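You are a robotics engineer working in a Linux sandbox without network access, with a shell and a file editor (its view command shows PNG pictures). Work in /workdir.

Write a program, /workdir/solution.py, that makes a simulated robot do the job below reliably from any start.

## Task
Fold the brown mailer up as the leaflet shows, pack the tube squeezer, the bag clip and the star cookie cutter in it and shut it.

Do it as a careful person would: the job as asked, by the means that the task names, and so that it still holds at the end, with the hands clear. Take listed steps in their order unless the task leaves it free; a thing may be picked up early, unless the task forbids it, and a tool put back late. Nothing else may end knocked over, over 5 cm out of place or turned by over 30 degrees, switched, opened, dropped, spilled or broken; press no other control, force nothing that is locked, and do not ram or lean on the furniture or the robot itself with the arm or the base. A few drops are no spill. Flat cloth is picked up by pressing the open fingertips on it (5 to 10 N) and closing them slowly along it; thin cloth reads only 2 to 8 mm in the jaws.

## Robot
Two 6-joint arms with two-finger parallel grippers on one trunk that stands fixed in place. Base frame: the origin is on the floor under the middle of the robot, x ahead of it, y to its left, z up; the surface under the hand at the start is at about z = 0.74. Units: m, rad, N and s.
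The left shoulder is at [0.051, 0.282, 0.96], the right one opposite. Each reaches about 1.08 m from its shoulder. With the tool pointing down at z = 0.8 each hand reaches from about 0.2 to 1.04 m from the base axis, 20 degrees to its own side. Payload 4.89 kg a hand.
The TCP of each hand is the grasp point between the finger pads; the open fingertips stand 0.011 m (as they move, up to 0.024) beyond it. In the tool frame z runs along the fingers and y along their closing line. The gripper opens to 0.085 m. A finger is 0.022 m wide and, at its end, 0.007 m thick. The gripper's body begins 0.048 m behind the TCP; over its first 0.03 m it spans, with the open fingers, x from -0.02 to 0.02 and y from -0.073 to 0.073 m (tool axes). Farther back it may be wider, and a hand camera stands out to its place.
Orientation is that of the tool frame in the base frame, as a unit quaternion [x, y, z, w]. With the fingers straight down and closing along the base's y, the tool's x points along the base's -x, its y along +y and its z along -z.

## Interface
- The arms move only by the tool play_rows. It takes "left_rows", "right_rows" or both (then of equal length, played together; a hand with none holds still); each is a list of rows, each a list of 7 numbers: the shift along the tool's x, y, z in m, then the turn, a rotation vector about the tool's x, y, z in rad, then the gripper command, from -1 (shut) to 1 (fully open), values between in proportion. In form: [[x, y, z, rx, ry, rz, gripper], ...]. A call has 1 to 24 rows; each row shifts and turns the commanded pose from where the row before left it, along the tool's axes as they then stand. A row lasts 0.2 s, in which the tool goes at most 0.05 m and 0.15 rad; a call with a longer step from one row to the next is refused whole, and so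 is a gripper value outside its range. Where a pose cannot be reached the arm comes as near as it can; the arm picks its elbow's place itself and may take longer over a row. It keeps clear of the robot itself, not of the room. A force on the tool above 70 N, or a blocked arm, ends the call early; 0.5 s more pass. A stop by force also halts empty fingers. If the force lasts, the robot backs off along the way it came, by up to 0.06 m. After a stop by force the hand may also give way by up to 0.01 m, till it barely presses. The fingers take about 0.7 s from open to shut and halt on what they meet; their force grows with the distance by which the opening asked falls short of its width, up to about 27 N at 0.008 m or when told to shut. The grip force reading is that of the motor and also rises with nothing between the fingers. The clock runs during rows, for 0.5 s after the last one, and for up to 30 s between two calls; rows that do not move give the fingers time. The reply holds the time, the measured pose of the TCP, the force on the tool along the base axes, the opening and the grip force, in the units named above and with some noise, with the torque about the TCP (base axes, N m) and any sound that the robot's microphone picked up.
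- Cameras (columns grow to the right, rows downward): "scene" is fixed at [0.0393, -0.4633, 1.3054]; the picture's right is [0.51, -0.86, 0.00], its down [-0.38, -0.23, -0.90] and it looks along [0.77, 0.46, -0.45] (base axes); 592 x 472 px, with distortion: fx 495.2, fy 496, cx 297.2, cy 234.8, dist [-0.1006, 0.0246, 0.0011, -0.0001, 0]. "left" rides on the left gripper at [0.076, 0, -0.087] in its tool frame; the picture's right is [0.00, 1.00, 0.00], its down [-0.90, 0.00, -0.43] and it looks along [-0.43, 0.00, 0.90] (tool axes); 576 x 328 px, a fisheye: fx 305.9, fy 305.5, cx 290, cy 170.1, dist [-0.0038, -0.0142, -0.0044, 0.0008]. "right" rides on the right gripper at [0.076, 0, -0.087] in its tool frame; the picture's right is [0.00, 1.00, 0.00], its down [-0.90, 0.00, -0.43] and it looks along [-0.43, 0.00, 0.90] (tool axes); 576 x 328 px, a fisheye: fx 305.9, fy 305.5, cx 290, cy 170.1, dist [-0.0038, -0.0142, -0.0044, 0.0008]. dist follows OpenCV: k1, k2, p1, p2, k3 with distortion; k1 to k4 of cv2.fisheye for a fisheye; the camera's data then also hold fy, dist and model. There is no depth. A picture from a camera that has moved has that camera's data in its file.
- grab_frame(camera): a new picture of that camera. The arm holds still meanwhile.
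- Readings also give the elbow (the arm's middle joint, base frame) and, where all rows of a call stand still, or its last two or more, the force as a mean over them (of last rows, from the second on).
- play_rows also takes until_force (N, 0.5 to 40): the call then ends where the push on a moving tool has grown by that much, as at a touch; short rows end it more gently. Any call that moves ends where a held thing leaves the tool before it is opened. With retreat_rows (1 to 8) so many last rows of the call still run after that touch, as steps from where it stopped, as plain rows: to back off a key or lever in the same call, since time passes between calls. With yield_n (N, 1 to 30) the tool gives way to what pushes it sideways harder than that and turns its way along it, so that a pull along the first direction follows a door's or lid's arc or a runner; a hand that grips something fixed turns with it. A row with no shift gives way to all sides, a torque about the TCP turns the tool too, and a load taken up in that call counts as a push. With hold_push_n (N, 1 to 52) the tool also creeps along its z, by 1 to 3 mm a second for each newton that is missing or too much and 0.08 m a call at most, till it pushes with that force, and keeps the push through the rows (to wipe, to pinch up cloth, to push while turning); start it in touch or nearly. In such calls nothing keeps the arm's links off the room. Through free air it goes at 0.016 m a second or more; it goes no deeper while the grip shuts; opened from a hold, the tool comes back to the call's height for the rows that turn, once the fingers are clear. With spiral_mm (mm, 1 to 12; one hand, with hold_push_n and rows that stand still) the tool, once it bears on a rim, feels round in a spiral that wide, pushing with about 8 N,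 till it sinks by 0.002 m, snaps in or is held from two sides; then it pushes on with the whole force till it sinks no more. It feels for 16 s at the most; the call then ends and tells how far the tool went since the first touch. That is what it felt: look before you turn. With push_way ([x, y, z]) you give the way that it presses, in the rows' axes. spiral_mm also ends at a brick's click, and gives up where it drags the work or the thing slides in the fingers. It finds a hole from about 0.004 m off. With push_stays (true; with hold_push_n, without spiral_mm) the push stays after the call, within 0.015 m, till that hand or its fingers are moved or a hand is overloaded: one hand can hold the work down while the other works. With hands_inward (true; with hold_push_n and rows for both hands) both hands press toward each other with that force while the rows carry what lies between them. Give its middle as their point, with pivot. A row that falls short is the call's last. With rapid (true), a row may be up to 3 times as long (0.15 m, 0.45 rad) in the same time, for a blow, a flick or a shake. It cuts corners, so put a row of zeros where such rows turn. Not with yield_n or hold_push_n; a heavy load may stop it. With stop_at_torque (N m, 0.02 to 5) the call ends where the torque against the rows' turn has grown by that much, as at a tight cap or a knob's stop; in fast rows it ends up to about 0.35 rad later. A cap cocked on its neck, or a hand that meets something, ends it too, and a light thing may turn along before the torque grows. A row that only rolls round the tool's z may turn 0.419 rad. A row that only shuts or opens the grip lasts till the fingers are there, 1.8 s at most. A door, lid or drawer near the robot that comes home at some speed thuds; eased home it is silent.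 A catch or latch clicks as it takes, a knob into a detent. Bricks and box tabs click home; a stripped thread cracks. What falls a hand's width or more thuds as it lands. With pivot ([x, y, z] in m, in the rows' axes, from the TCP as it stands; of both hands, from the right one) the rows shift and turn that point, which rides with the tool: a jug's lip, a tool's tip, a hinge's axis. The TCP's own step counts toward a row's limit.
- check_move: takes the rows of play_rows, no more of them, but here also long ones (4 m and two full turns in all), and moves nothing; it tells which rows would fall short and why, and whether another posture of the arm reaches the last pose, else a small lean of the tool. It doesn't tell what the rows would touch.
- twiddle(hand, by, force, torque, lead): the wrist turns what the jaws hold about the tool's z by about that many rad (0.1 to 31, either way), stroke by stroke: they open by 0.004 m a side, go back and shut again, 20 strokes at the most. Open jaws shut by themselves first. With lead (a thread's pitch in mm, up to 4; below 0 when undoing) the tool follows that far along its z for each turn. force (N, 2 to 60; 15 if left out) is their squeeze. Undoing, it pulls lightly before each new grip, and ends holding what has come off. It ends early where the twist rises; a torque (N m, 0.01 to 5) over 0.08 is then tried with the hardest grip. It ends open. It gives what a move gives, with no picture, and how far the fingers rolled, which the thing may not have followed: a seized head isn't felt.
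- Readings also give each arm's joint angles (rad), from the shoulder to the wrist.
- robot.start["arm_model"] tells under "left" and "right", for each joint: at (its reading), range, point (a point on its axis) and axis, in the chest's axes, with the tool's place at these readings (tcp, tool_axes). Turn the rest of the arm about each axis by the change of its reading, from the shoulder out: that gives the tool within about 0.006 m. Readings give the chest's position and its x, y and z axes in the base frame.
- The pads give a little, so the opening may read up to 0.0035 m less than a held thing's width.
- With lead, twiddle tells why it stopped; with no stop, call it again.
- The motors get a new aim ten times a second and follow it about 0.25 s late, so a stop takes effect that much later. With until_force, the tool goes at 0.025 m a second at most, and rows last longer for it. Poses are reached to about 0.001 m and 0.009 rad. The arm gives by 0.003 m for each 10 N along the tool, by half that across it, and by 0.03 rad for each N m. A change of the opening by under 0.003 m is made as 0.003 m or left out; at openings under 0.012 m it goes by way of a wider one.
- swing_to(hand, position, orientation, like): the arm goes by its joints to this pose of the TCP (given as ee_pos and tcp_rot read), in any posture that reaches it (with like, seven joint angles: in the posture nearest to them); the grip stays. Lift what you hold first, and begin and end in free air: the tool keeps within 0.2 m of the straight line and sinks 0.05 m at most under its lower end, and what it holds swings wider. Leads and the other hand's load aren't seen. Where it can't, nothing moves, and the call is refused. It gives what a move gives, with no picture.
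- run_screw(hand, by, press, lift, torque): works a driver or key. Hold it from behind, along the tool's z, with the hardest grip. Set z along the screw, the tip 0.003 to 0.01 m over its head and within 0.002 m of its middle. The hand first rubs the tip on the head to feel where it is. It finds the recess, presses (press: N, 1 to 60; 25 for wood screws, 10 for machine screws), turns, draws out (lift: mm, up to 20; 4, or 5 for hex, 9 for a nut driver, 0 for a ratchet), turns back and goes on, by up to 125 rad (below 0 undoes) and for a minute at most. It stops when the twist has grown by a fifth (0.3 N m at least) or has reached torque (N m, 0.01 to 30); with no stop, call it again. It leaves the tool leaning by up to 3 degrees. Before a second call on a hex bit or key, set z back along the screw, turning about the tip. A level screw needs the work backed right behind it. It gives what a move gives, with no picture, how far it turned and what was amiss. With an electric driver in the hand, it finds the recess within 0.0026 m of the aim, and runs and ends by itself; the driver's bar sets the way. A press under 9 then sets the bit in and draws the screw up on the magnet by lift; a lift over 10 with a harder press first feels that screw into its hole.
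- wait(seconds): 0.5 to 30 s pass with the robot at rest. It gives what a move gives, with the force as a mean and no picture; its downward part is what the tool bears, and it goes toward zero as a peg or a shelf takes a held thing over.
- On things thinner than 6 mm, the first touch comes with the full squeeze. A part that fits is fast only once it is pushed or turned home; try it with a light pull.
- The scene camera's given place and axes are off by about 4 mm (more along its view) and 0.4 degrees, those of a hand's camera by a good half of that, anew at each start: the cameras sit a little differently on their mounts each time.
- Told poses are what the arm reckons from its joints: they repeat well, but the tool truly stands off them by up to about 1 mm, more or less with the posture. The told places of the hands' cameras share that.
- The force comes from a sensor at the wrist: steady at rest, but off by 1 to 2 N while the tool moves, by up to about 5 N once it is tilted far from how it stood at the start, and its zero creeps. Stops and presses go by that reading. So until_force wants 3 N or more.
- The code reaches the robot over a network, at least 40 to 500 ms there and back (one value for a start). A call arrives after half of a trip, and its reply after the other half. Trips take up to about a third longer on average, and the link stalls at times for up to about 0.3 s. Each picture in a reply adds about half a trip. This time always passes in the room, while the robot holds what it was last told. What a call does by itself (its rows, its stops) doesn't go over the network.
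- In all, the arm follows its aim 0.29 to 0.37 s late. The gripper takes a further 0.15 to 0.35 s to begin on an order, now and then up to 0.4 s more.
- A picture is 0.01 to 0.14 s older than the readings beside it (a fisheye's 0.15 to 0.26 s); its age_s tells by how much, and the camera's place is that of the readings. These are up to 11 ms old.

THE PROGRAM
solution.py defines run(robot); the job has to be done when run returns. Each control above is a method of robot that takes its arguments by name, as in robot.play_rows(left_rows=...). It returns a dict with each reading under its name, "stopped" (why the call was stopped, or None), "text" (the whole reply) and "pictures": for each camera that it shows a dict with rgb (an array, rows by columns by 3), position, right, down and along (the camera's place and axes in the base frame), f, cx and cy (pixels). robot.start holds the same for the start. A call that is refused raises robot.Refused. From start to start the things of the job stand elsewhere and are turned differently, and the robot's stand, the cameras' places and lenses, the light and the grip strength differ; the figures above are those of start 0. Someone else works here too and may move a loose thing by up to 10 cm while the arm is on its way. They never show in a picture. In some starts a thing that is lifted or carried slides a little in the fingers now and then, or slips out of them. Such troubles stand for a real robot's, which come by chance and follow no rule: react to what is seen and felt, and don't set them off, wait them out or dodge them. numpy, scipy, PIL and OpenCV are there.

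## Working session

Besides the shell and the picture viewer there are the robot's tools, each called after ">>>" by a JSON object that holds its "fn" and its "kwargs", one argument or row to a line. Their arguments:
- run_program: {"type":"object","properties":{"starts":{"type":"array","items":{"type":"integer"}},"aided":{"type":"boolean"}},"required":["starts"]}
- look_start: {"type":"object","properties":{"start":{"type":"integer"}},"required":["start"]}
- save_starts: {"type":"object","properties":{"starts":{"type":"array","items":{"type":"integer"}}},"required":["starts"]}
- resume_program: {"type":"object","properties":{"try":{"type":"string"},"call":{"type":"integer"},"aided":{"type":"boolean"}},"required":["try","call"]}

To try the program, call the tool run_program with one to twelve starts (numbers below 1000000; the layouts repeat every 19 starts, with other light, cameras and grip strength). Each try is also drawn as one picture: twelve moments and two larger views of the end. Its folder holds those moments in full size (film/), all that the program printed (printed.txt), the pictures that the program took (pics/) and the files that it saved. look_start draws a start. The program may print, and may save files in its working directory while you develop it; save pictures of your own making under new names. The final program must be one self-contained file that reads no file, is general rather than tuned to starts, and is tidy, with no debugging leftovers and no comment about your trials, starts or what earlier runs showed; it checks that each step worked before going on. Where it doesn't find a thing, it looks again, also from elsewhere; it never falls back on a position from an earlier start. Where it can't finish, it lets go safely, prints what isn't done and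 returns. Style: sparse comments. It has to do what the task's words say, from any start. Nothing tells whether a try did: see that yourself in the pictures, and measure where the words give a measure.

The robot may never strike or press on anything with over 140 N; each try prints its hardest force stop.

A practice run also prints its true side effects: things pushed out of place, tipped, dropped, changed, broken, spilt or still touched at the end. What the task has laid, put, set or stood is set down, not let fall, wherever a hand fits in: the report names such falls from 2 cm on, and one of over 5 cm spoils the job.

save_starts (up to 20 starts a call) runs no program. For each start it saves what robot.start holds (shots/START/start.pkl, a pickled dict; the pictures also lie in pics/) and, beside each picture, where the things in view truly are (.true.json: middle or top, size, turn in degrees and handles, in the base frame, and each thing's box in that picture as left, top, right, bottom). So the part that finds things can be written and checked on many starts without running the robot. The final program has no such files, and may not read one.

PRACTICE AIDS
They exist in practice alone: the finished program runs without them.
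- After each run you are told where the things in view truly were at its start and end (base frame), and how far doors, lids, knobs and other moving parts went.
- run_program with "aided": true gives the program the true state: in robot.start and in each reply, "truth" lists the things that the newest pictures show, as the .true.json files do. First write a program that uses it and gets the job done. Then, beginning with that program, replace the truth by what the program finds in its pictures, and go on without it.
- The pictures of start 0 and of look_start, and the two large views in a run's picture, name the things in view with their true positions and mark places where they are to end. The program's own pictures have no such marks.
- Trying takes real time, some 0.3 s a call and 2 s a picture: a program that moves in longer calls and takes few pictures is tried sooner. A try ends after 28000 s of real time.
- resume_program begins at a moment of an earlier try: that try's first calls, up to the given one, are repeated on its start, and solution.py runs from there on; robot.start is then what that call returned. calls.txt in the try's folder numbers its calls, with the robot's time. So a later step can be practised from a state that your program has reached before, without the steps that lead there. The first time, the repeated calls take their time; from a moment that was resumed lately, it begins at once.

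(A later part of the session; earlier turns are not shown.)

```bash
cd /workdir && cat solution.py | sed -n 1,420p
```

```text
"""Folds the brown mailer, packs three things in it and shuts it.

Lengths are in mm, with z = 0 on the table top; angles are in degrees.
The mailer's frame lies in the middle of its base, with x along the base and y toward the lid.
"""
import re

import cv2
import numpy as np
from scipy.spatial.transform import Rotation

HANDS = ("left", "right")
OTHER = {"left": "right", "right": "left"}
SIDE = {"left": 1, "right": -1}
EX, EY, EZ = np.eye(3)
TABLE = 740 * EZ
OPEN = 85.0


class Failed(Exception):
    pass


def vec(*v):
    return np.array(v, float)


def unit(v):
    return np.asarray(v, float) / np.linalg.norm(v)


def sin(deg):
    return np.sin(np.radians(deg))


def cos(deg):
    return np.cos(np.radians(deg))


def wrap(deg, span=360):
    return (deg + span / 2) % span - span / 2


def turn(axis, deg):
    return Rotation.from_rotvec(np.radians(deg) * np.asarray(axis, float)).as_matrix()


def aim(way, camera):
    """Tool axes with the fingers along `way` and the hand camera on the side of `camera`."""
    z = unit(way)
    x = unit(camera - z * (camera @ z))
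    return np.column_stack([x, np.cross(z, x), z])


def down(camera, deg=0):
    """Fingers down, the wrist leaning by `deg` toward the camera's side."""
    return turn(np.cross(EZ, unit(camera)), deg) @ aim(-EZ, camera)


def finger_length(width):
    """How far the fingertips stand beyond the TCP at this opening."""
    return np.sqrt(57.5 ** 2 - (width / 2 - 5.5) ** 2) - 33


class Frame:
    """A place on the table top."""

    def __init__(self, x, y, yaw):
        self.origin, self.yaw, self.axes = vec(x, y, 0), wrap(yaw), turn(EZ, yaw)

    def out(self, p):
        return np.asarray(p, float) @ self.axes.T + self.origin

    def into(self, p):
        return (np.asarray(p, float) - self.origin) @ self.axes

    def near(self, other, gap, deg):
        return np.linalg.norm(self.origin - other.origin) < gap and abs(wrap(self.yaw - other.yaw)) < deg


ROOM = Frame(0, 0, 0)


class Arms:
    """Moves the fingertips through poses (point, axes, opening) that are given in `frame`."""

    def __init__(self, robot):
        self.robot, self.last, self.frame = robot, robot.start, ROOM
        self.goal = {h: self.measured(h) for h in HANDS}
        self.width = {h: self.opening(h) for h in HANDS}
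        self.heard, self.carrier = "", None

    def opening(self, hand):
        return min(1000 * self.last[hand + "_gripper_width"], OPEN)

    def measured(self, hand):
        tcp = 1000 * vec(*self.last[hand + "_ee_pos"]) - TABLE
        return tcp, Rotation.from_quat(self.last[hand + "_tcp_rot"]).as_matrix()

    def pose(self, hand):
        tcp, axes = self.goal[hand]
        tip = tcp + axes[:, 2] * finger_length(self.width[hand])
        return self.frame.into(tip), self.frame.axes.T @ axes, self.width[hand]

    def tip(self, hand):
        tcp, axes = self.measured(hand)
        return self.frame.into(tcp + axes[:, 2] * finger_length(self.opening(hand)))

    def force(self, hand):
        return vec(*self.last.get(hand + "_mean force", self.last[hand + "_contact_force"])) @ self.frame.axes

    def _state(self, hand, point, axes, width):
        """A pose as numbers to interpolate: point, lean, roll (within the wrist's range) and opening."""
        axes = self.frame.axes @ axes
        lean = Rotation.align_vectors([axes[:, 2]], [-EZ])[0]
        x = -lean.inv().apply(axes[:, 0])
        middle = -20 * SIDE[hand]
        roll = middle + wrap(np.degrees(np.arctan2(x[1], x[0])) - middle)
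        return vec(*point, *lean.as_rotvec()[:2], np.radians(roll), width)

    def _steps(self, states, step):
        """Cuts the legs between the states into steps that fit in a row."""
        steps = {h: [self._state(h, *self.pose(h))] for h in states}
        for i in range(max(map(len, states.values()))):
            legs = {h: (steps[h][-1], s[min(i, len(s) - 1)] - steps[h][-1]) for h, s in states.items()}
            count = 1
            for _, d in legs.values():
                angle = np.linalg.norm(d[3:5]) + abs(d[5])
                count = max(count, (np.linalg.norm(d[:3]) + 24 * angle) / step, angle / 0.14, abs(d[6]) / 20)
            count = int(np.ceil(count - 1e-6))
            for hand, (begin, d) in legs.items():
                steps[hand] += [begin + d * k / count for k in range(1, count + 1)]
        return {h: s[1:] for h, s in steps.items()}

    def _row(self, hand, state):
        axes = Rotation.from_rotvec([*state[3:5], 0]).as_matrix() @ turn(EZ, np.degrees(state[5])) @ down(-EX)
        tcp = self.frame.out(state[:3]) - axes[:, 2] * finger_length(state[6])
        old_tcp, old_axes = self.goal[hand]
        self.goal[hand], self.width[hand] = (tcp, axes), state[6]
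        spin = Rotation.from_matrix(old_axes.T @ axes).as_rotvec()
        grip = np.clip(2 * state[6] / OPEN - 1, -1, 1)
        return [float(x) for x in (*((tcp - old_tcp) @ old_axes / 1000), *spin, grip)]

    def move(self, paths, step=40, rest=2, free=False, **options):
        """Plays a pose or a list of poses for each hand, then rests. Returns why it ended early, or None.

        `free` says that the hands end in free air, where the commanded pose can be taken from the readings."""
        states = {h: [self._state(h, *pose) for pose in (p if isinstance(p, list) else [p])] for h, p in paths.items()}
        states = {h: s + s[-1:] * rest for h, s in self._steps(states, step).items()}
        while left := len(next(iter(states.values()))):
            count = left if left <= 24 else min(24, left - 4)
            rows = {h + "_rows": [self._row(h, state) for state in s[:count]] for h, s in states.items()}
            self.take(self.robot.play_rows(**rows, **options))
            why = self.last["stopped"]
            for hand in states:
                off = np.linalg.norm(self.measured(hand)[0] - self.goal[hand][0])
                if why or off > 4 + np.linalg.norm(self.force(hand)) or free and count == left:
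                    self.goal[hand] = self.measured(hand)
            if why and (self.carrier or "left the tool" not in why):
                return why
            if why:
                count = min(int(re.search(r"row (\d+)", self.last["text"])[1]), left - 1)
            states = {h: s[count:] for h, s in states.items()}
            if count < left:
                states = self._steps(states, 45)
        return None

    def take(self, reply):
        self.last = reply
        self.heard += reply["text"]

    def shift(self, hand, by, width=None, **options):
        point, axes, now = self.pose(hand)
        return self.move({hand: (point + by, axes, now if width is None else width)}, **options)

    def wait(self, seconds):
        self.take(self.robot.wait(seconds=seconds))

    def bulk(self, hand, arm):
        """Balls (middle, radius) that cover a hand's fingers and, with `arm`, the rest of it up to the elbow."""
        tcp, axes = self.measured(hand)
        half = self.opening(hand) / 2
        balls = [(0, s * y, back, radius) for s in (1, -1) for y, back, radius in (
            (half + 4, 6, 14), (half + 4, 18, 14), (half + 4, 30, 14), (half + 12, 48, 21), (24 + half / 2, 64, 24),
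            (45 + half / 4, 80, 24), (12, 72, 24))]
        if arm:
            balls += [(76, 0, 120, 40), (0, 0, 105, 55), (0, 0, 150, 60), (0, 0, 200, 70), (0, 0, 275, 150)]
        balls = [(tcp + axes @ (x, y, finger_length(2 * half) - back), radius) for x, y, back, radius in balls]
        if arm:
            elbow = 1000 * vec(*self.last[hand + "_elbow"]) - TABLE
            balls += [(point, 120) for point in np.linspace(balls[-1][0], elbow, 5)]
        return balls


CARD = 3.0
MAILER = "brown mailer"
SQUEEZER, CLIP, STAR = THINGS = "tube squeezer", "bag clip", "star cookie cutter"
WIDTH = {SQUEEZER: 34, CLIP: 20, STAR: 48}
LENGTH = {SQUEEZER: 72, CLIP: 86, STAR: 53}
HEIGHT = 16


def mailer_panels():
    """Each panel of the blank: its parent, a point on its crease, the way it lies from there, and its outline."""
    def whole(half):
        return half + [(-x, y) for x, y in half[::-1]]

    panels = {
        "base": (None, None, None, whole([(93.4, -51.5), (93.4, 51.5)])),
        "front": ("base", (0, -51.5), -EY, whole([(90, -51.5), (90, -114.4)])),
        "back": ("base", (0, 51.5), EY, whole([(90, 51.5), (90, 114.3)])),
        "lid": ("back", (0, 114.3), EY, whole([(82.2, 114.3), (82.2, 214)])),
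        "flap": ("lid", (0, 214), EY, whole([(77, 214), (77, 251), (74.3, 261), (67, 268.3), (57, 271)])),
    }
    ear = [(90, 54.5), (136, 54.5), (136, 96), (115, 110), (90, 111)]
    for hand in HANDS:
        s = -SIDE[hand]
        for name, parent, outline in [
            ("front ear", "front", [(x, -y) for x, y in ear]),
            ("back ear", "back", ear),
            ("wing", "lid", [(82.2, 115), (97, 118), (109, 125), (122, 140), (135.4, 160),
                             (135.4, 190), (82.2, 207)]),
            ("outer", "base", [(93.4, -52.5), (156.4, -52.5), (156.4, 52.5), (93.4, 52.5)]),
            ("top", hand + " outer", [(156.4, -52.5), (163.1, -52.5), (163.1, 52.5), (156.4, 52.5)]),
            ("inner", hand + " top", [(163.1, -49), (223.4, -45.5), (223.4, 45.5), (163.1, 49)]),
        ]:
            panels[f"{hand} {name}"] = parent, (s * outline[0][0], 0), s * EX, [(s * x, y) for x, y in outline]
    return panels


PANELS = mailer_panels()


def prism(outline, low, high):
    return np.array([(x, y, z) for z in (low, high) for x, y in outline], float)


def mailer_solids(angles):
    """The corners of each panel with the creases bent by `angles`."""
    moves, solids = {}, []
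    for name, (parent, crease, way, outline) in PANELS.items():
        spin, shift = moves.get(parent, (np.eye(3), np.zeros(3)))
        if angles.get(name):
            bend, point = turn(np.cross(way, EZ), angles[name]), vec(*crease, CARD / 2)
            spin, shift = spin @ bend, shift + spin @ (point - bend @ point)
        moves[name] = spin, shift
        solids.append(prism(outline, 0, CARD) @ spin.T + shift)
    return solids


def thing_solids(thing, low, on_edge):
    """Convex parts of a thing that is gripped along y."""
    if thing == STAR:
        def corner(radius, deg):
            return radius * sin(deg), radius * cos(deg)
        outlines = [[(0, 0), corner(16, d - 36), corner(28, d), corner(16, d + 36)] for d in range(0, 360, 72)]
    else:
        x, y = LENGTH[thing] / 2, WIDTH[thing] / 2
        outlines = [[(a * (x - c), b * (y - 3 + c)) for a in (1, -1) for b in (1, -1) for c in (0, 3)]]
    solids = np.array([prism(outline, -HEIGHT / 2, HEIGHT / 2) for outline in outlines]) @ turn(EX, 90 * on_edge).T
    return solids + (low - solids[..., 2].min()) * EZ


class View:
    """A hand camera's picture, as masks of the things' colours that can be laid out on the table top."""

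    def __init__(self, hand, picture, balls, edge):
        self.hand, self.picture, self.balls, self.edge = hand, picture, balls, edge
        self.eye = 1000 * vec(*picture["position"]) - TABLE
        self.axes = np.column_stack([picture[k] for k in ("right", "down", "along")])
        rows, columns = np.indices(picture["rgb"].shape[:2])
        x, y = (columns - picture["cx"]) / picture["f"], (rows - picture["cy"]) / picture["fy"]
        slant = np.hypot(x, y)
        rays = np.dstack([x * np.sinc(slant / np.pi), y * np.sinc(slant / np.pi), np.cos(slant)]) @ self.axes.T
        clear = (rays[..., 2] < -0.2) & (slant < 1.02)
        for middle, radius in balls:
            distance = np.linalg.norm(middle - self.eye)
            clear &= rays @ unit(middle - self.eye) < np.sqrt(1 - min(radius / distance, 0.5) ** 2)

        red, green, blue = np.moveaxis(np.log(cv2.GaussianBlur(picture["rgb"].astype("f4"), (0, 0), 0.7) + 8), 2, 0)
        light, warm, lush = (red + green + blue) / 3, red - blue, green - (red + blue) / 2
        ground = self.eye - rays * self.eye[2] / np.minimum(rays[..., 2:], -0.2)
        table = clear & (ground[..., 0] > edge) & (ground[..., 0] < edge + 600) & (np.abs(ground[..., 1]) < 650)
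        grey = table & (np.abs(warm) < 0.35) & (np.abs(lush) < 0.1)
        if grey.sum() > 500:
            grey &= warm < np.percentile(warm[grey], 40)
            light, warm, lush = (layer - np.median(layer[grey]) for layer in (light, warm, lush))
        card = cv2.erode((table & (warm > 0.18)).astype("u1"), np.ones((5, 5))) > 0
        tone = min(np.percentile(warm[card], 25), 0.36) if card.any() else 0.36

        def ramp(layer, low, high):
            return np.clip((layer - low) / (high - low), 0, 1)

        pink = ramp(-lush, 0.05, 0.13) * ramp(warm + 0.4 * lush, -0.1, 0)
        self.masks = {SQUEEZER: ramp(-warm, 0.3, 0.8), CLIP: ramp(lush - 0.15 * np.abs(warm), 0.18, 0.42),
                      STAR: pink.copy(), MAILER: ramp(warm / tone, 0.45, 0.9)}
        rims = cv2.findContours((pink > 0.5).astype("u1"), cv2.RETR_EXTERNAL, cv2.CHAIN_APPROX_SIMPLE)[0]
        self.masks[STAR] = np.maximum(pink, cv2.drawContours(np.zeros_like(pink), rims, -1, 1, -1))
        coloured = cv2.dilate(sum(self.masks[thing] for thing in THINGS), np.ones((5, 5))) > 0.5
        self.known = {what: (clear & ~coloured if what == MAILER else clear).astype("f4") for what in self.masks}
        self.shade = np.dstack([light, warm, clear.astype("f4")])

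    def lay_out(self, image, corner, shape, pitch):
        """The image as it falls on the table, in cells of `pitch`; columns run along x and rows along y."""
        rows, columns = np.indices(shape)
        ground = np.dstack([corner[0] + pitch * columns, corner[1] + pitch * rows, np.zeros(shape)])
        x, y, z = np.moveaxis((ground - self.eye) @ self.axes, 2, 0)
        p, off = self.picture, np.hypot(x, y) + 1e-9
        slant = np.minimum(np.arctan2(off, z), 1.3)
        scale = slant * np.polyval([*p["dist"][::-1], 1], slant ** 2) / off
        u, v = p["cx"] + p["f"] * scale * x, p["cy"] + p["fy"] * scale * y
        return cv2.remap(image, u.astype("f4"), v.astype("f4"), cv2.INTER_LINEAR)

    def evidence(self, what, corner, shape, pitch):
        seen, known = (self.lay_out(image[what], corner, shape, pitch) for image in (self.masks, self.known))
        return seen, known * (corner[0] + pitch * np.arange(shape[1], dtype="f4") > self.edge + 4)

    def cast(self, solids, mount):
        """Where the solids' corners seem to fall on the table, with the camera `mount` (mm, degrees) off its place."""
        eye, spin = self.eye + self.axes @ mount[:3], turn(self.axes @ mount[3:], 1)
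        rays = [(solid - eye) @ spin for solid in solids]
        return [self.eye[:2] - ray[:, :2] * self.eye[2] / np.minimum(ray[:, 2:], -40) for ray in rays]


def draw(shadows, corner, shape, pitch):
    image = np.zeros((2 * shape[0], 2 * shape[1]), "u1")
    for points in shadows:
        hull = cv2.convexHull(np.round(((points - corner) * 2 / pitch + 0.5) * 16).astype("i4"))
        cv2.fillConvexPoly(image, hull, 255, cv2.LINE_8, 4)
    return cv2.resize(image, shape[::-1], interpolation=cv2.INTER_AREA).astype("f4") / 255


def fit(views, what, model, guess, doubt, pitches=(4, 2, 1)):
    """Adjusts numbers from `guess` till the outline of the solids that `model` makes of them covers `what`.

    Returns the numbers and the share of the outlined and the coloured area on which the two disagree."""
    numbers, doubt = vec(*guess), vec(*doubt)
    for pitch in pitches:
        solids, mounts = model(numbers)
        patches = []
        for view in views:
            points = np.clip(np.vstack(view.cast(solids, mounts[view.hand])), view.eye[:2] - 650, view.eye[:2] + 650)
            corner = points.min(0) - 10 * pitch
            shape = tuple(((points.max(0) - corner) / pitch + 11).astype(int)[::-1])
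            patches.append((view, (corner, shape, pitch), *view.evidence(what, corner, shape, pitch)))

        def misfit(numbers):
            solids, mounts = model(numbers)
            gaps = [(draw(view.cast(solids, mounts[view.hand]), *grid) - seen) * known
                    for view, grid, seen, known in patches]
            return np.concatenate([cv2.GaussianBlur(gap, (0, 0), 1.5).ravel() for gap in gaps])

        weight, nudges = 0.4 * pitch ** 2, pitch * np.clip(doubt / 20, 0.25, 1.5)
        for _ in range(8):
            slopes = np.float32([(misfit(numbers + d) - misfit(numbers - d)) / (2 * d.sum()) for d in np.diag(nudges)])
            change = np.linalg.solve(weight * slopes @ slopes.T + np.diag(doubt ** -2),
                                     weight * slopes @ misfit(numbers) + (numbers - guess) / doubt ** 2)
            numbers -= change
            if np.abs(change / nudges).max() < 0.3:
                break
    area = sum((seen * known).sum() for _, _, seen, known in patches)
    return numbers, np.abs(misfit(numbers)).sum() / (area + 1) if area * pitch ** 2 > 400 else 1.0


def search(views, what, solids, near, pitch, yaws):
    """The place on the table where the solids' outline covers most of `what`, allowing for parallax as at `near`."""
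    corner, shape = vec(100, -1000), (2000 // pitch, 1300 // pitch)
    half = int(1.3 * np.linalg.norm(np.vstack(solids)[:, :2], axis=1).max() / pitch) + 4
    votes = [(2 * seen - 1) * known for seen, known in (view.evidence(what, corner, shape, pitch) for view in views)]
    best = -np.inf, None
    for yaw in yaws:
        placed = [Frame(*near[:2], yaw).out(solid) for solid in solids]
        score = 0
        for view, vote in zip(views, votes):
            stamp = draw(view.cast(placed, np.zeros(6)), near[:2] - half * pitch, (2 * half + 1,) * 2, pitch)
            stamp = 1.5 * stamp - 0.5 * cv2.dilate(stamp, np.ones((5, 5)))
            score = score + cv2.filter2D(vote, -1, stamp, borderType=cv2.BORDER_CONSTANT)
        _, top, _, cell = cv2.minMaxLoc(score)
        if top > best[0]:
            best = top, Frame(*(corner + pitch * vec(*cell)), yaw)
    return best[1]


def table_edge(views):
    """The x of the table's front edge: the line along y on which all views show a step in colour."""
    corner, shape, pitch = vec(250, -600), (600, 220), 2
    steps = []
    for view in views:
        plan = view.lay_out(view.shade, corner, shape, pitch)
        step = np.abs(plan[:, 4:, :2] - plan[:, :-4, :2]) @ (1, 3)
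        steps.append(np.where(np.minimum(plan[:, 4:, 2], plan[:, :-4, 2]) > 0.99, np.minimum(step, 0.3), np.nan))
    steps = np.vstack(steps)
    score = np.nansum(steps, 0) / (np.isfinite(steps).sum(0) + 200)
    return corner[0] + pitch * (2 + np.argmax(score))


class Crease:
    """A level fold line through `point`, whose panel lies flat along `out` and bows by `bow` when it is lifted."""

    def __init__(self, point, out, length, bow=0):
        self.point, self.out, self.length, self.bow = vec(*point), vec(*out), length, bow

    def along(self, deg):
        return cos(deg) * self.out + sin(deg) * EZ

    def edge(self, deg):
        return self.point + self.length * self.along(deg)

    def pusher(self, corner, tilt, width):
        """The pose that puts the lower edge of the fingers' inward side at `corner`."""
        outward = self.along(-tilt)
        return corner + 11 * outward, aim(-self.along(90 - tilt), outward), width

    def behind(self, edge, deg, tilt, depth, width):
        """Fingers behind a panel that ends at `edge` and points along `deg`, reaching `depth` past that end."""
        corner = edge - CARD / 2 * self.along(deg + 90) - depth * self.along(max(deg, 90 - tilt))
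        return self.pusher(corner, tilt, width)


LID = Crease((0, 51.5, 64.3), EY, 99.7)
```

```bash
cd /workdir && sed -n 420,830p solution.py
```

```text
LID = Crease((0, 51.5, 64.3), EY, 99.7)


def outward(hand):
    """The mailer's side that a hand works on."""
    return -SIDE[hand] * EX


def press(arms, hand, point, axes, push):
    """Presses on a point with shut fingers."""
    arms.move({hand: [(point + 90 * EZ, axes, 0), (point + 6 * EZ, axes, 0)]}, free=True)
    arms.shift(hand, (0.25 * push[2] - 5) * EZ, step=4)
    return bear(arms, hand, push)


def bear(arms, hand, push):
    """Moves a hand that is in touch till it pushes with the force `push`; tells whether it does."""
    for _ in range(5):
        missing = push + arms.force(hand)
        if np.abs(missing).max() < 4.5:
            break
        arms.shift(hand, np.clip(0.35 * missing, -5, 5), step=3)
    return abs(missing[2]) < 10


def prise(arms, hand, crease, width, arm, ajar):
    """Bends a flat panel's last `arm` mm up by friction on its edge, far enough for them to stay ajar."""
    def at(r, z):
        return crease.pusher(crease.point * (1, 1, 0) + r * crease.out + z * EZ, 0, width)

    def lifted(deg):
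        edge = crease.point + (crease.length - arm) * crease.out + (arm + r - crease.length) * crease.along(deg)
        return crease.behind(edge, deg, 0, -z, width)

    r, z = crease.length + 8, 0.5
    arms.move({hand: [at(r, 70), at(r, 5)]}, free=True)
    zero = arms.force(hand)
    while z > -3.5 and (arms.force(hand) - zero)[2] < 1.8:
        z -= 0.7
        arms.move({hand: at(r, z)})
    r, felt = crease.length + 2, 0
    while felt < 9:
        r -= np.clip((10.5 - felt) / 3.5, 0.6, 1.5)
        if r < crease.length - 10:
            arms.move({hand: at(crease.length + 8, 5)}, step=10)
            return
        arms.move({hand: at(r, z)}, step=2)
        felt = (arms.force(hand) - zero) @ crease.out
    found = (arms.tip(hand) - crease.point) @ crease.out - 11 - crease.length
    r -= found
    crease.point += found * crease.out
    arms.move({hand: [lifted(deg) for deg in ajar * np.linspace(0, 1, 21)[1:] ** 1.5]})
    arms.wait(2)
    arms.move({hand: [lifted(0.8 * ajar), at(r + 10, 0.6 * arm * sin(ajar)), at(r + 10, 5)]}, step=10)


def scoop(arms, hand, crease, width, tilts, depth, top):
    """Gets under a panel that is ajar and lifts it to `top`. Returns the fingers' pose for each of its angles."""
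    def pose(deg):
        edge = crease.point + (crease.length - crease.bow) * crease.along(deg)
        tilt = np.interp(deg, *tilts) * np.clip((crease.length * sin(min(deg, 90)) - 15) / 14, 0, 1)
        return crease.behind(edge, deg, tilt, np.interp(deg + tilt, [55, 85], [10, depth]), width)

    begin = np.degrees(15 / crease.length)
    arms.move({hand: pose(begin)}, step=4)
    angles = [*(begin + (30 - begin) * np.linspace(0, 1, 15)[1:] ** 2), *range(33, 52, 3), *range(55, top + 1, 5)]
    arms.move({hand: [pose(deg) for deg in angles]})
    return pose


def raise_front(arms):
    front = Crease((0, -51.5, 1.5), -EY, 62.5, 0.7)
    prise(arms, "right", front, OPEN, 62.5, 36)
    pose = scoop(arms, "right", front, OPEN, ([90, 150], [30, 12]), 12, 150)
    arms.wait(7)
    arms.move({"right": [pose(deg) for deg in np.linspace(150, 64, 9)]}, rest=0)
    arms.shift("right", vec(0, -30, 40), rest=0)


def lift_lid(arms):
    """Lifts the lid and the back wall off the table, so that a wing can be gripped."""
    back = Crease((0, 51.5, 1.5), EY, 219.5, 3)
    prise(arms, "left", back, 76, 156.7, 30)
    pose = scoop(arms, "left", back, 76, ([0], [36]), 22, 80)
    arms.wait(4)
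    arms.move({"left": [pose(deg) for deg in np.linspace(80, 40, 8)]}, rest=0)
    arms.shift("left", 60 * EY, free=True)


def raise_back(arms, back, lid):
    """Steers the lid by its wing, which overbends the back wall and bends the lid back out of the way."""
    def wing(back, lid, width, away=0, above=0):
        way = LID.along(back + lid)
        axes = aim(-cos(15) * way + sin(15) * EX, -EX)
        return vec(-106, 51.5, 1.5 + above) + 62.8 * LID.along(back) + 50 * way - away * axes[:, 2], axes, width

    first = max(back, 38), back + lid - max(back, 38)
    arms.move({"left": [wing(*first, OPEN, 110, 90), wing(*first, OPEN, 110), wing(*first, OPEN)]}, step=25, free=True)
    arms.move({"left": wing(*first, 0)}, rest=4)
    last = first
    if arms.opening("left") > 1.2:
        knots = [first] + [k for k in ((60, -12), (100, -45), (130, -68), (150, -80)) if k[0] > first[0] + 10]
        arms.move({"left": [wing(*k, 0) for a, b in zip(knots, knots[1:]) for k in np.linspace(a, b, 6)[1:]]}, step=12)
        arms.wait(7)
        last = 88, -46
        arms.move({"left": [wing(*k, 0) for k in np.linspace(knots[-1], last, 7)]}, step=15)
    arms.move({"left": [wing(*last, 50), wing(*last, 50, 90)]}, free=True)


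def carry(arms, to):
    """Slides the tray to a place by its front wall."""
    now, axes = arms.frame, down(-EX)
    arms.move({"right": [(vec(0, -56, 130), axes, 40), (vec(0, -56, 34), axes, 40)]}, step=30, rest=0, free=True)
    arms.move({"right": (vec(0, -53, 32), axes, 0)}, rest=4)
    if arms.opening("right") > 1.2:
        ends = (*now.origin[:2], now.yaw), (*to.origin[:2], now.yaw + wrap(to.yaw - now.yaw))
        places = [Frame(*place) for place in np.linspace(*ends, 10)]
        path = [(now.into(place.out((0, -51.5, 32))), now.axes.T @ place.axes @ axes, 0) for place in places]
        arms.move({"right": path}, step=20)
        arms.frame = to
    arms.move({"right": (vec(0, -54, 34), axes, 36)}, rest=3)


def turn_ear(arms, hand, end):
    """Overbends the ear of the front (`end` = -1) or back (1) wall, so that it springs back to square."""
    out = outward(hand)

    def pose(deg, clear=0, radius=36, z=22):
        along, normal = cos(deg) * out - sin(deg) * end * EY, sin(deg) * out + cos(deg) * end * EY
        gap = CARD / 2 + np.abs(normal) @ (11, 7.5, 0) + clear
        axes = turn(EX, np.interp(deg, [0, 40], [0, 18]) * (end > 0)) @ down(out, np.interp(deg, [40, 90], [30, 12]))
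        return 90 * out + vec(0, 51.5 * end, z) + radius * along + gap * normal, axes, 0

    arms.move({hand: [pose(0, 27, 85, 120), pose(0, 27, 85)]}, rest=0)
    arms.move({hand: pose(0, 27)}, step=25, free=True)
    arms.move({hand: [pose(deg) for deg in range(0, 161, 10)]}, step=12)
    arms.wait(5)
    arms.move({hand: [pose(deg) for deg in range(150, 69, -20)] + [pose(70, 60)]}, step=20, free=True)


def stroke_ear(arms, hand, end):
    """Draws a wall upright by the top of its ear."""
    out = outward(hand)

    def pose(y, z):
        return 91 * out + vec(0, y * end, z), down(out, 5), 0

    arms.move({hand: [pose(25, 95), pose(44, 70)]}, free=True)
    arms.move({hand: [pose(44, 60.5), pose(24, 58)]}, step=5)
    arms.shift(hand, 35 * EZ, free=True)


def raise_side(arms, hand):
    """Lifts a side panel against the ears and bends its inner wall over them."""
    out = outward(hand)
    side = Crease(93.4 * out + 1.5 * EZ, out, 129.6, 4.5)

    def over(deg):
        edge = side.point + 63 * EZ + 66.7 * side.along(deg)
        return side.behind(edge, deg, np.interp(deg, [90, 170], [32, 10]), 20, 60)

    prise(arms, hand, side, 60, 64, 50)
    pose = scoop(arms, hand, side, 60, ([0], [32]), 20, 90)
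    arms.move({hand: [over(deg) for deg in range(100, 181, 10)]})
    arms.wait(4)
    arms.move({hand: [over(deg) for deg in (160, 140, 120)] + [pose(deg) for deg in (85, 70)]}, step=25, rest=0)
    arms.shift(hand, 50 * out + 20 * EZ, free=True)


def roll_side(arms, hand, wall, fold):
    """Squeezes the side's two walls together between the fingers and presses the tab home with the palm."""
    out = outward(hand)
    side = Crease(93.4 * out + 1.5 * EZ, out, 63)

    def pose(wall, fold, clear=0):
        lean = np.interp(fold, [90, 180], [40, 0])
        across, normal = side.along(-lean), side.along(wall + fold - 90)
        tip = side.edge(wall) + 6.7 * side.along(wall + min(fold - 20, 90))
        tip += np.interp(fold, [100, 180], [30, 46]) * side.along(wall + fold)
        tip += (CARD / 2 + 7.5 * max(across @ normal, 0) + clear) * normal
        width = (94.9 - tip @ out) / cos(lean) if wall >= 90 else 52
        axes = turn(np.cross(EZ, out), lean) @ down(-EY, 36)
        return tip + width / 2 * across + 6.5 * side.along(90 - lean) + 20 * EY, axes, width

    upright = max(90, fold + 5)
    arms.move({hand: [pose(wall, fold, 70), pose(wall, fold, 10)]}, step=25, free=True)
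    knots = [*np.linspace((wall, fold), (90, upright), 6)[1:], *np.linspace((90, upright), (90, 180), 10)[1:]]
    arms.heard = ""
    if arms.move({hand: [pose(*k) for k in knots]}, step=10, until_force=26):
        arms.shift(hand, 90 * EZ, step=15, free=True)
        return False
    point, axes, _ = pose(90, 180)
    arms.move({hand: (point, axes, 8)}, rest=3)
    arms.shift(hand, -12 * EZ, step=3)
    while arms.force(hand)[2] < (36 if "click" in arms.heard else 58) and arms.pose(hand)[0][2] > -20:
        arms.shift(hand, -3 * EZ, step=2)
    arms.move({hand: (vec(*point[:2], 20), axes, 30)}, step=5, rest=3)
    arms.shift(hand, 90 * EZ, free=True)
    return "click" in arms.heard


def fold_wing(arms, hand, lid, top):
    """Overbends a wing of the lid that rises at `lid` to `top`, so that it springs back to a little past square."""
    out, up, inward = outward(hand), LID.along(lid), LID.along(lid + 90)

    def along(deg):
        return cos(deg) * out + sin(deg) * inward

    def pose(deg, clear=0, give=10):
        tilt = np.interp(deg, [0, 60, 160], [58, 35, 12])
        edge = LID.point + 82.2 * out + 31 * up + 44 * along(deg) + give * cos(deg) * inward
        depth = np.interp(deg + tilt, [60, 110], [18, 11])
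        corner = edge + CARD / 2 * along(deg - 90) - depth * along(max(deg, 90 - tilt))
        return corner + (11 + clear) * along(-tilt), aim(-cos(25) * along(90 - tilt) - sin(25) * up, along(-tilt)), 0

    point, axes, _ = pose(0, 12, 0)
    arms.move({hand: [(point + way, axes, 0) for way in (50 * out + 70 * EZ, 40 * out, 0)]}, step=25, free=True)
    arms.move({hand: [pose(deg) for deg in np.linspace(0, top, 17)]}, step=10)
    arms.wait(5)
    arms.move({hand: [pose(deg) for deg in range(140, 79, -20)] + [pose(80, 50)]}, step=20, free=True)


def fold_flap(arms, lid, flap):
    """Grips the tuck flap and bends it over, so that it stays at some 65 degrees."""
    def pose(deg, width, radius=27):
        return LID.edge(lid) + radius * LID.along(deg) - 20 * EX, aim(-LID.along(deg), -EX), width

    first = max(82, lid + flap)
    point = pose(lid + flap, 0)[0] + np.interp(first - lid - flap, [0, 36], [0, 12]) * LID.along(first - 90)
    axes = pose(first, 0)[1]
    arms.move({"left": [(point + way, axes, 64) for way in (vec(-130, 0, 30), -80 * EX, 0)]}, step=25, free=True)
    arms.move({"left": pose(first, 0)}, rest=4, step=5)
    last = first
    if arms.opening("left") > 1.2:
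        arms.move({"left": [pose(deg, 0) for deg in np.linspace(first, 160, 9)]}, step=10)
        arms.wait(4)
        last = 115
        arms.move({"left": [pose(deg, 0) for deg in np.linspace(160, last, 9)]}, step=15)
    arms.move({"left": [pose(last, 40), pose(last, 40, 75)]}, free=True)


def lower_lid(arms, lid, flap):
    """Swings the lid down astride its corner: the near finger tucks the flap in, the far one bears on the lid."""
    axes = down(-EX)

    def pose(lid, flap, clear=0, above=0):
        near = LID.edge(lid) + 33 * LID.along(lid + flap) + (CARD / 2 + clear) * LID.along(lid + flap - 90)
        near += np.interp(lid + flap, [160, 180], [7, 0]) * EY
        width = 60
        if lid > 110:
            far = LID.point[1] + (near[2] - LID.point[2] + 1.5 / cos(lid)) * cos(lid) / sin(lid)
            width = np.clip(far - near[1], 20, 60)
        return near + vec(15, width / 2, above), axes, width

    course = (70, 76), (90, 84), (110, 96), (125, 108), (140, 111), (149, 110)
    knots = [(lid, flap + 3)] + [k for k in course if k[0] > lid + 10]
    arms.move({"left": [pose(*knots[0], 14, 34), pose(*knots[0], 14)]}, step=25, free=True)
    arms.move({"left": [pose(*k) for a, b in zip(knots, knots[1:]) for k in np.linspace(a, b, 5)[1:]]}, step=8)
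    for near, far, z in (-44, 17, 75), (-50, 17, 72), (-57, 16, 70), (-57, 16, 62):
        arms.move({"left": (vec(15, (near + far) / 2, z), axes, far - near)}, step=3)
    arms.wait(2)
    arms.shift("left", 60 * EZ, step=15, free=True)


MIDDLE = vec(0, 46, 0)
DRAG_SPOTS = np.array([(s * x, y, 0) for s in (1, -1) for x, y in (
    (190, 0), (125, 0), (110, -80), (110, 80), (106, 172), (45, 240), (45, -83), (50, 165), (60, 0))])
SURVEY = (500, 260, 18), (620, 200, 0)  # x, y and lean of the hands
SLOTS = {SQUEEZER: (8, 49), CLIP: (-20, -56), STAR: (-7, -7)}  # x in the tray: set down at, pushed to


class Job:
    def __init__(self, robot):
        self.arms = Arms(robot)
        self.edge = 0  # x of the table's front edge
        self.mounts = {hand: np.zeros(6) for hand in HANDS}
        self.place, self.things = None, {}
        self.fallen, self.on_edge = set(), dict.fromkeys(THINGS, False)
        self.across = self.facing = None  # the two workplaces: for the long walls, and for the rest
        self.angles = dict.fromkeys(PANELS, 0.0)
        self.loose = set()  # the creases whose angles are measured anew at each look
        self.holder, self.pressed_home = None, False

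    # Looking

    def travel(self, poses, frame=ROOM, height=190):
        """Takes the hands up, across and down to poses in `frame`."""
        arms, paths = self.arms, {}
        arms.frame = frame
        for hand, (point, axes, width) in poses.items():
            now, *rest = arms.pose(hand)
            paths[hand] = [(vec(*now[:2], max(now[2], height)), *rest),
                           (vec(*point[:2], max(point[2], height)), axes, width), (point, axes, width)]
        if why := arms.move(paths, free=True):
            raise Failed(f"a hand met something on its way ({why})")

    def view(self, hand):
        arms = self.arms
        picture = arms.robot.grab_frame(camera=hand)["pictures"][hand]
        return View(hand, picture, arms.bulk(hand, False) + arms.bulk(OTHER[hand], True), self.edge)

    def watch(self, hands, camera=None, gap=140):
        """Puts hands on their sides of the mailer and above it, with the cameras outward."""
        middle = self.place.out(MIDDLE)
        axes = {hand: down(SIDE[hand] * EY if camera is None else camera) for hand in hands}
        self.travel({hand: (middle + vec(0, gap * SIDE[hand], 260), axes[hand], OPEN) for hand in hands})

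    def survey(self, shift=0):
        """Views of the whole table."""
        self.release()
        views = []
        for x, y, lean in SURVEY:
            self.travel({h: (vec(x - shift, (y + 2 * shift) * SIDE[h], 430), down(-EX, -lean), OPEN) for h in HANDS})
            views += [self.view(hand) for hand in HANDS]
        return views

    def fit_mailer(self, views, place, changes, **options):
        angles = {**self.angles, **changes}
        names = sorted(name for name in self.loose | set(changes) if not name.endswith(("ear", "top", "inner")))

        def model(numbers):
            solids = mailer_solids({**angles, **dict(zip(names, numbers[3:]))})
            return [Frame(*numbers[:3]).out(solid) for solid in solids], self.mounts

        guess = *place.origin[:2], place.yaw, *(angles[name] for name in names)
        doubt = 30, 30, 10, *(20 if name in changes else 6 for name in names)
        numbers, miss = fit(views, MAILER, model, guess, doubt, **options)
        return miss, Frame(*numbers[:3]), {**changes, **dict(zip(names, numbers[3:]))}

    def locate(self, views, outcomes, anywhere):
        """Fits the mailer to the views, starting from the likeliest of the outcomes (each a set of angles)."""
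        fits = []
        for changes in outcomes:
            place = self.place
            if anywhere:
                near, span = (place, 84) if place else (Frame(self.edge + 150, 0, 0), 180)
                solids = mailer_solids({**self.angles, **changes})
                place = search(views, MAILER, solids, near.origin, 6, near.yaw + np.arange(-span, span, 6))
            fits.append((self.fit_mailer(views, place, changes, pitches=(4,)), changes))
        (_, place, angles), changes = min(fits, key=lambda f: f[0][0])
        miss, place, angles = self.fit_mailer(views, place, {name: angles[name] for name in changes})
        if miss < 0.13:
            self.place = place
            self.angles.update(angles)
            self.loose |= set(changes)
        return miss < 0.13

    def look(self, *outcomes):
        """Finds the mailer anew with the free hands, and with it the angles that a step may have left."""
        for attempt in range(4):
            hands = [hand for hand in HANDS if hand != self.holder]
            if attempt % 2:
                views = self.survey(25 * (attempt - 1))
            else:
                self.watch(hands)
                views = [self.view(hand) for hand in hands]
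            found = self.locate(views, outcomes or [{}], False) or self.locate(views, outcomes or [{}], True)
            if found and attempt % 2 == 0:
                self.arms.frame = self.place
                return views
        raise Failed("the mailer cannot be made out")

    def calibrate(self):
        """Works out how the cameras sit on the hands, from views of the flat blank with the hands turned three ways."""
        solids = mailer_solids({})

        def model(numbers):
            return [Frame(*numbers[:3]).out(solid) for solid in solids], dict(zip(HANDS, numbers[3:].reshape(2, 6)))

        for _ in range(2):
            views = self.look()
            self.watch(HANDS, -EX, 120)
            views += [self.view(hand) for hand in HANDS]
            for hand in HANDS:
                middle = self.place.out(MIDDLE) + 260 * EZ
                self.travel({hand: (middle + 50 * SIDE[hand] * EY, down(-SIDE[hand] * EY), OPEN),
                             OTHER[hand]: (middle - 300 * SIDE[hand] * EY, down(-EX), OPEN)})
                views.append(self.view(hand))
            guess = *self.place.origin[:2], self.place.yaw, *np.zeros(12)
            numbers, miss = fit(views, MAILER, model, guess, (30, 30, 10, *[2, 2, 3, 0.25, 0.25, 0.25] * 2), (2, 1))
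            if miss < 0.07 and np.abs(numbers[3:]).max() < 14:
                self.place, self.mounts = Frame(*numbers[:3]), model(numbers)[1]
                return

    def spot(self, thing, views, low=0):
        """Finds a thing in the views; tells whether it was there. One that has fallen may stand on its edge."""
        near = self.things[thing].origin if thing in self.things else vec(self.edge + 150, 0, 0)
        fits = []
        for on_edge in {False, thing in self.fallen}:
            solids = thing_solids(thing, low, on_edge)
            place = search(views, thing, solids, near, 4, range(0, 72 if thing == STAR and not on_edge else 180, 12))
            numbers, miss = fit(views, thing, lambda n: (Frame(*n).out(solids), self.mounts),
                                (*place.origin[:2], place.yaw), (30, 30, 30))
            fits.append((miss + 0.1 * on_edge, on_edge, Frame(*numbers)))
        miss, on_edge, place = min(fits)
        if miss < 0.6:
            self.things[thing], self.on_edge[thing] = place, on_edge
        return miss < 0.6

    def seek(self, thing, views=None):
        for shift in (0, 50, -30):
            if self.spot(thing, views or self.survey(shift)):
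                return
            views = None
        raise Failed(f"the {thing} cannot be found")

    def take_stock(self):
        for shift in (0, 50, -30):
            views = self.survey(shift)
            self.edge = table_edge(views)
            views = [View(v.hand, v.picture, v.balls, self.edge) for v in views]
```

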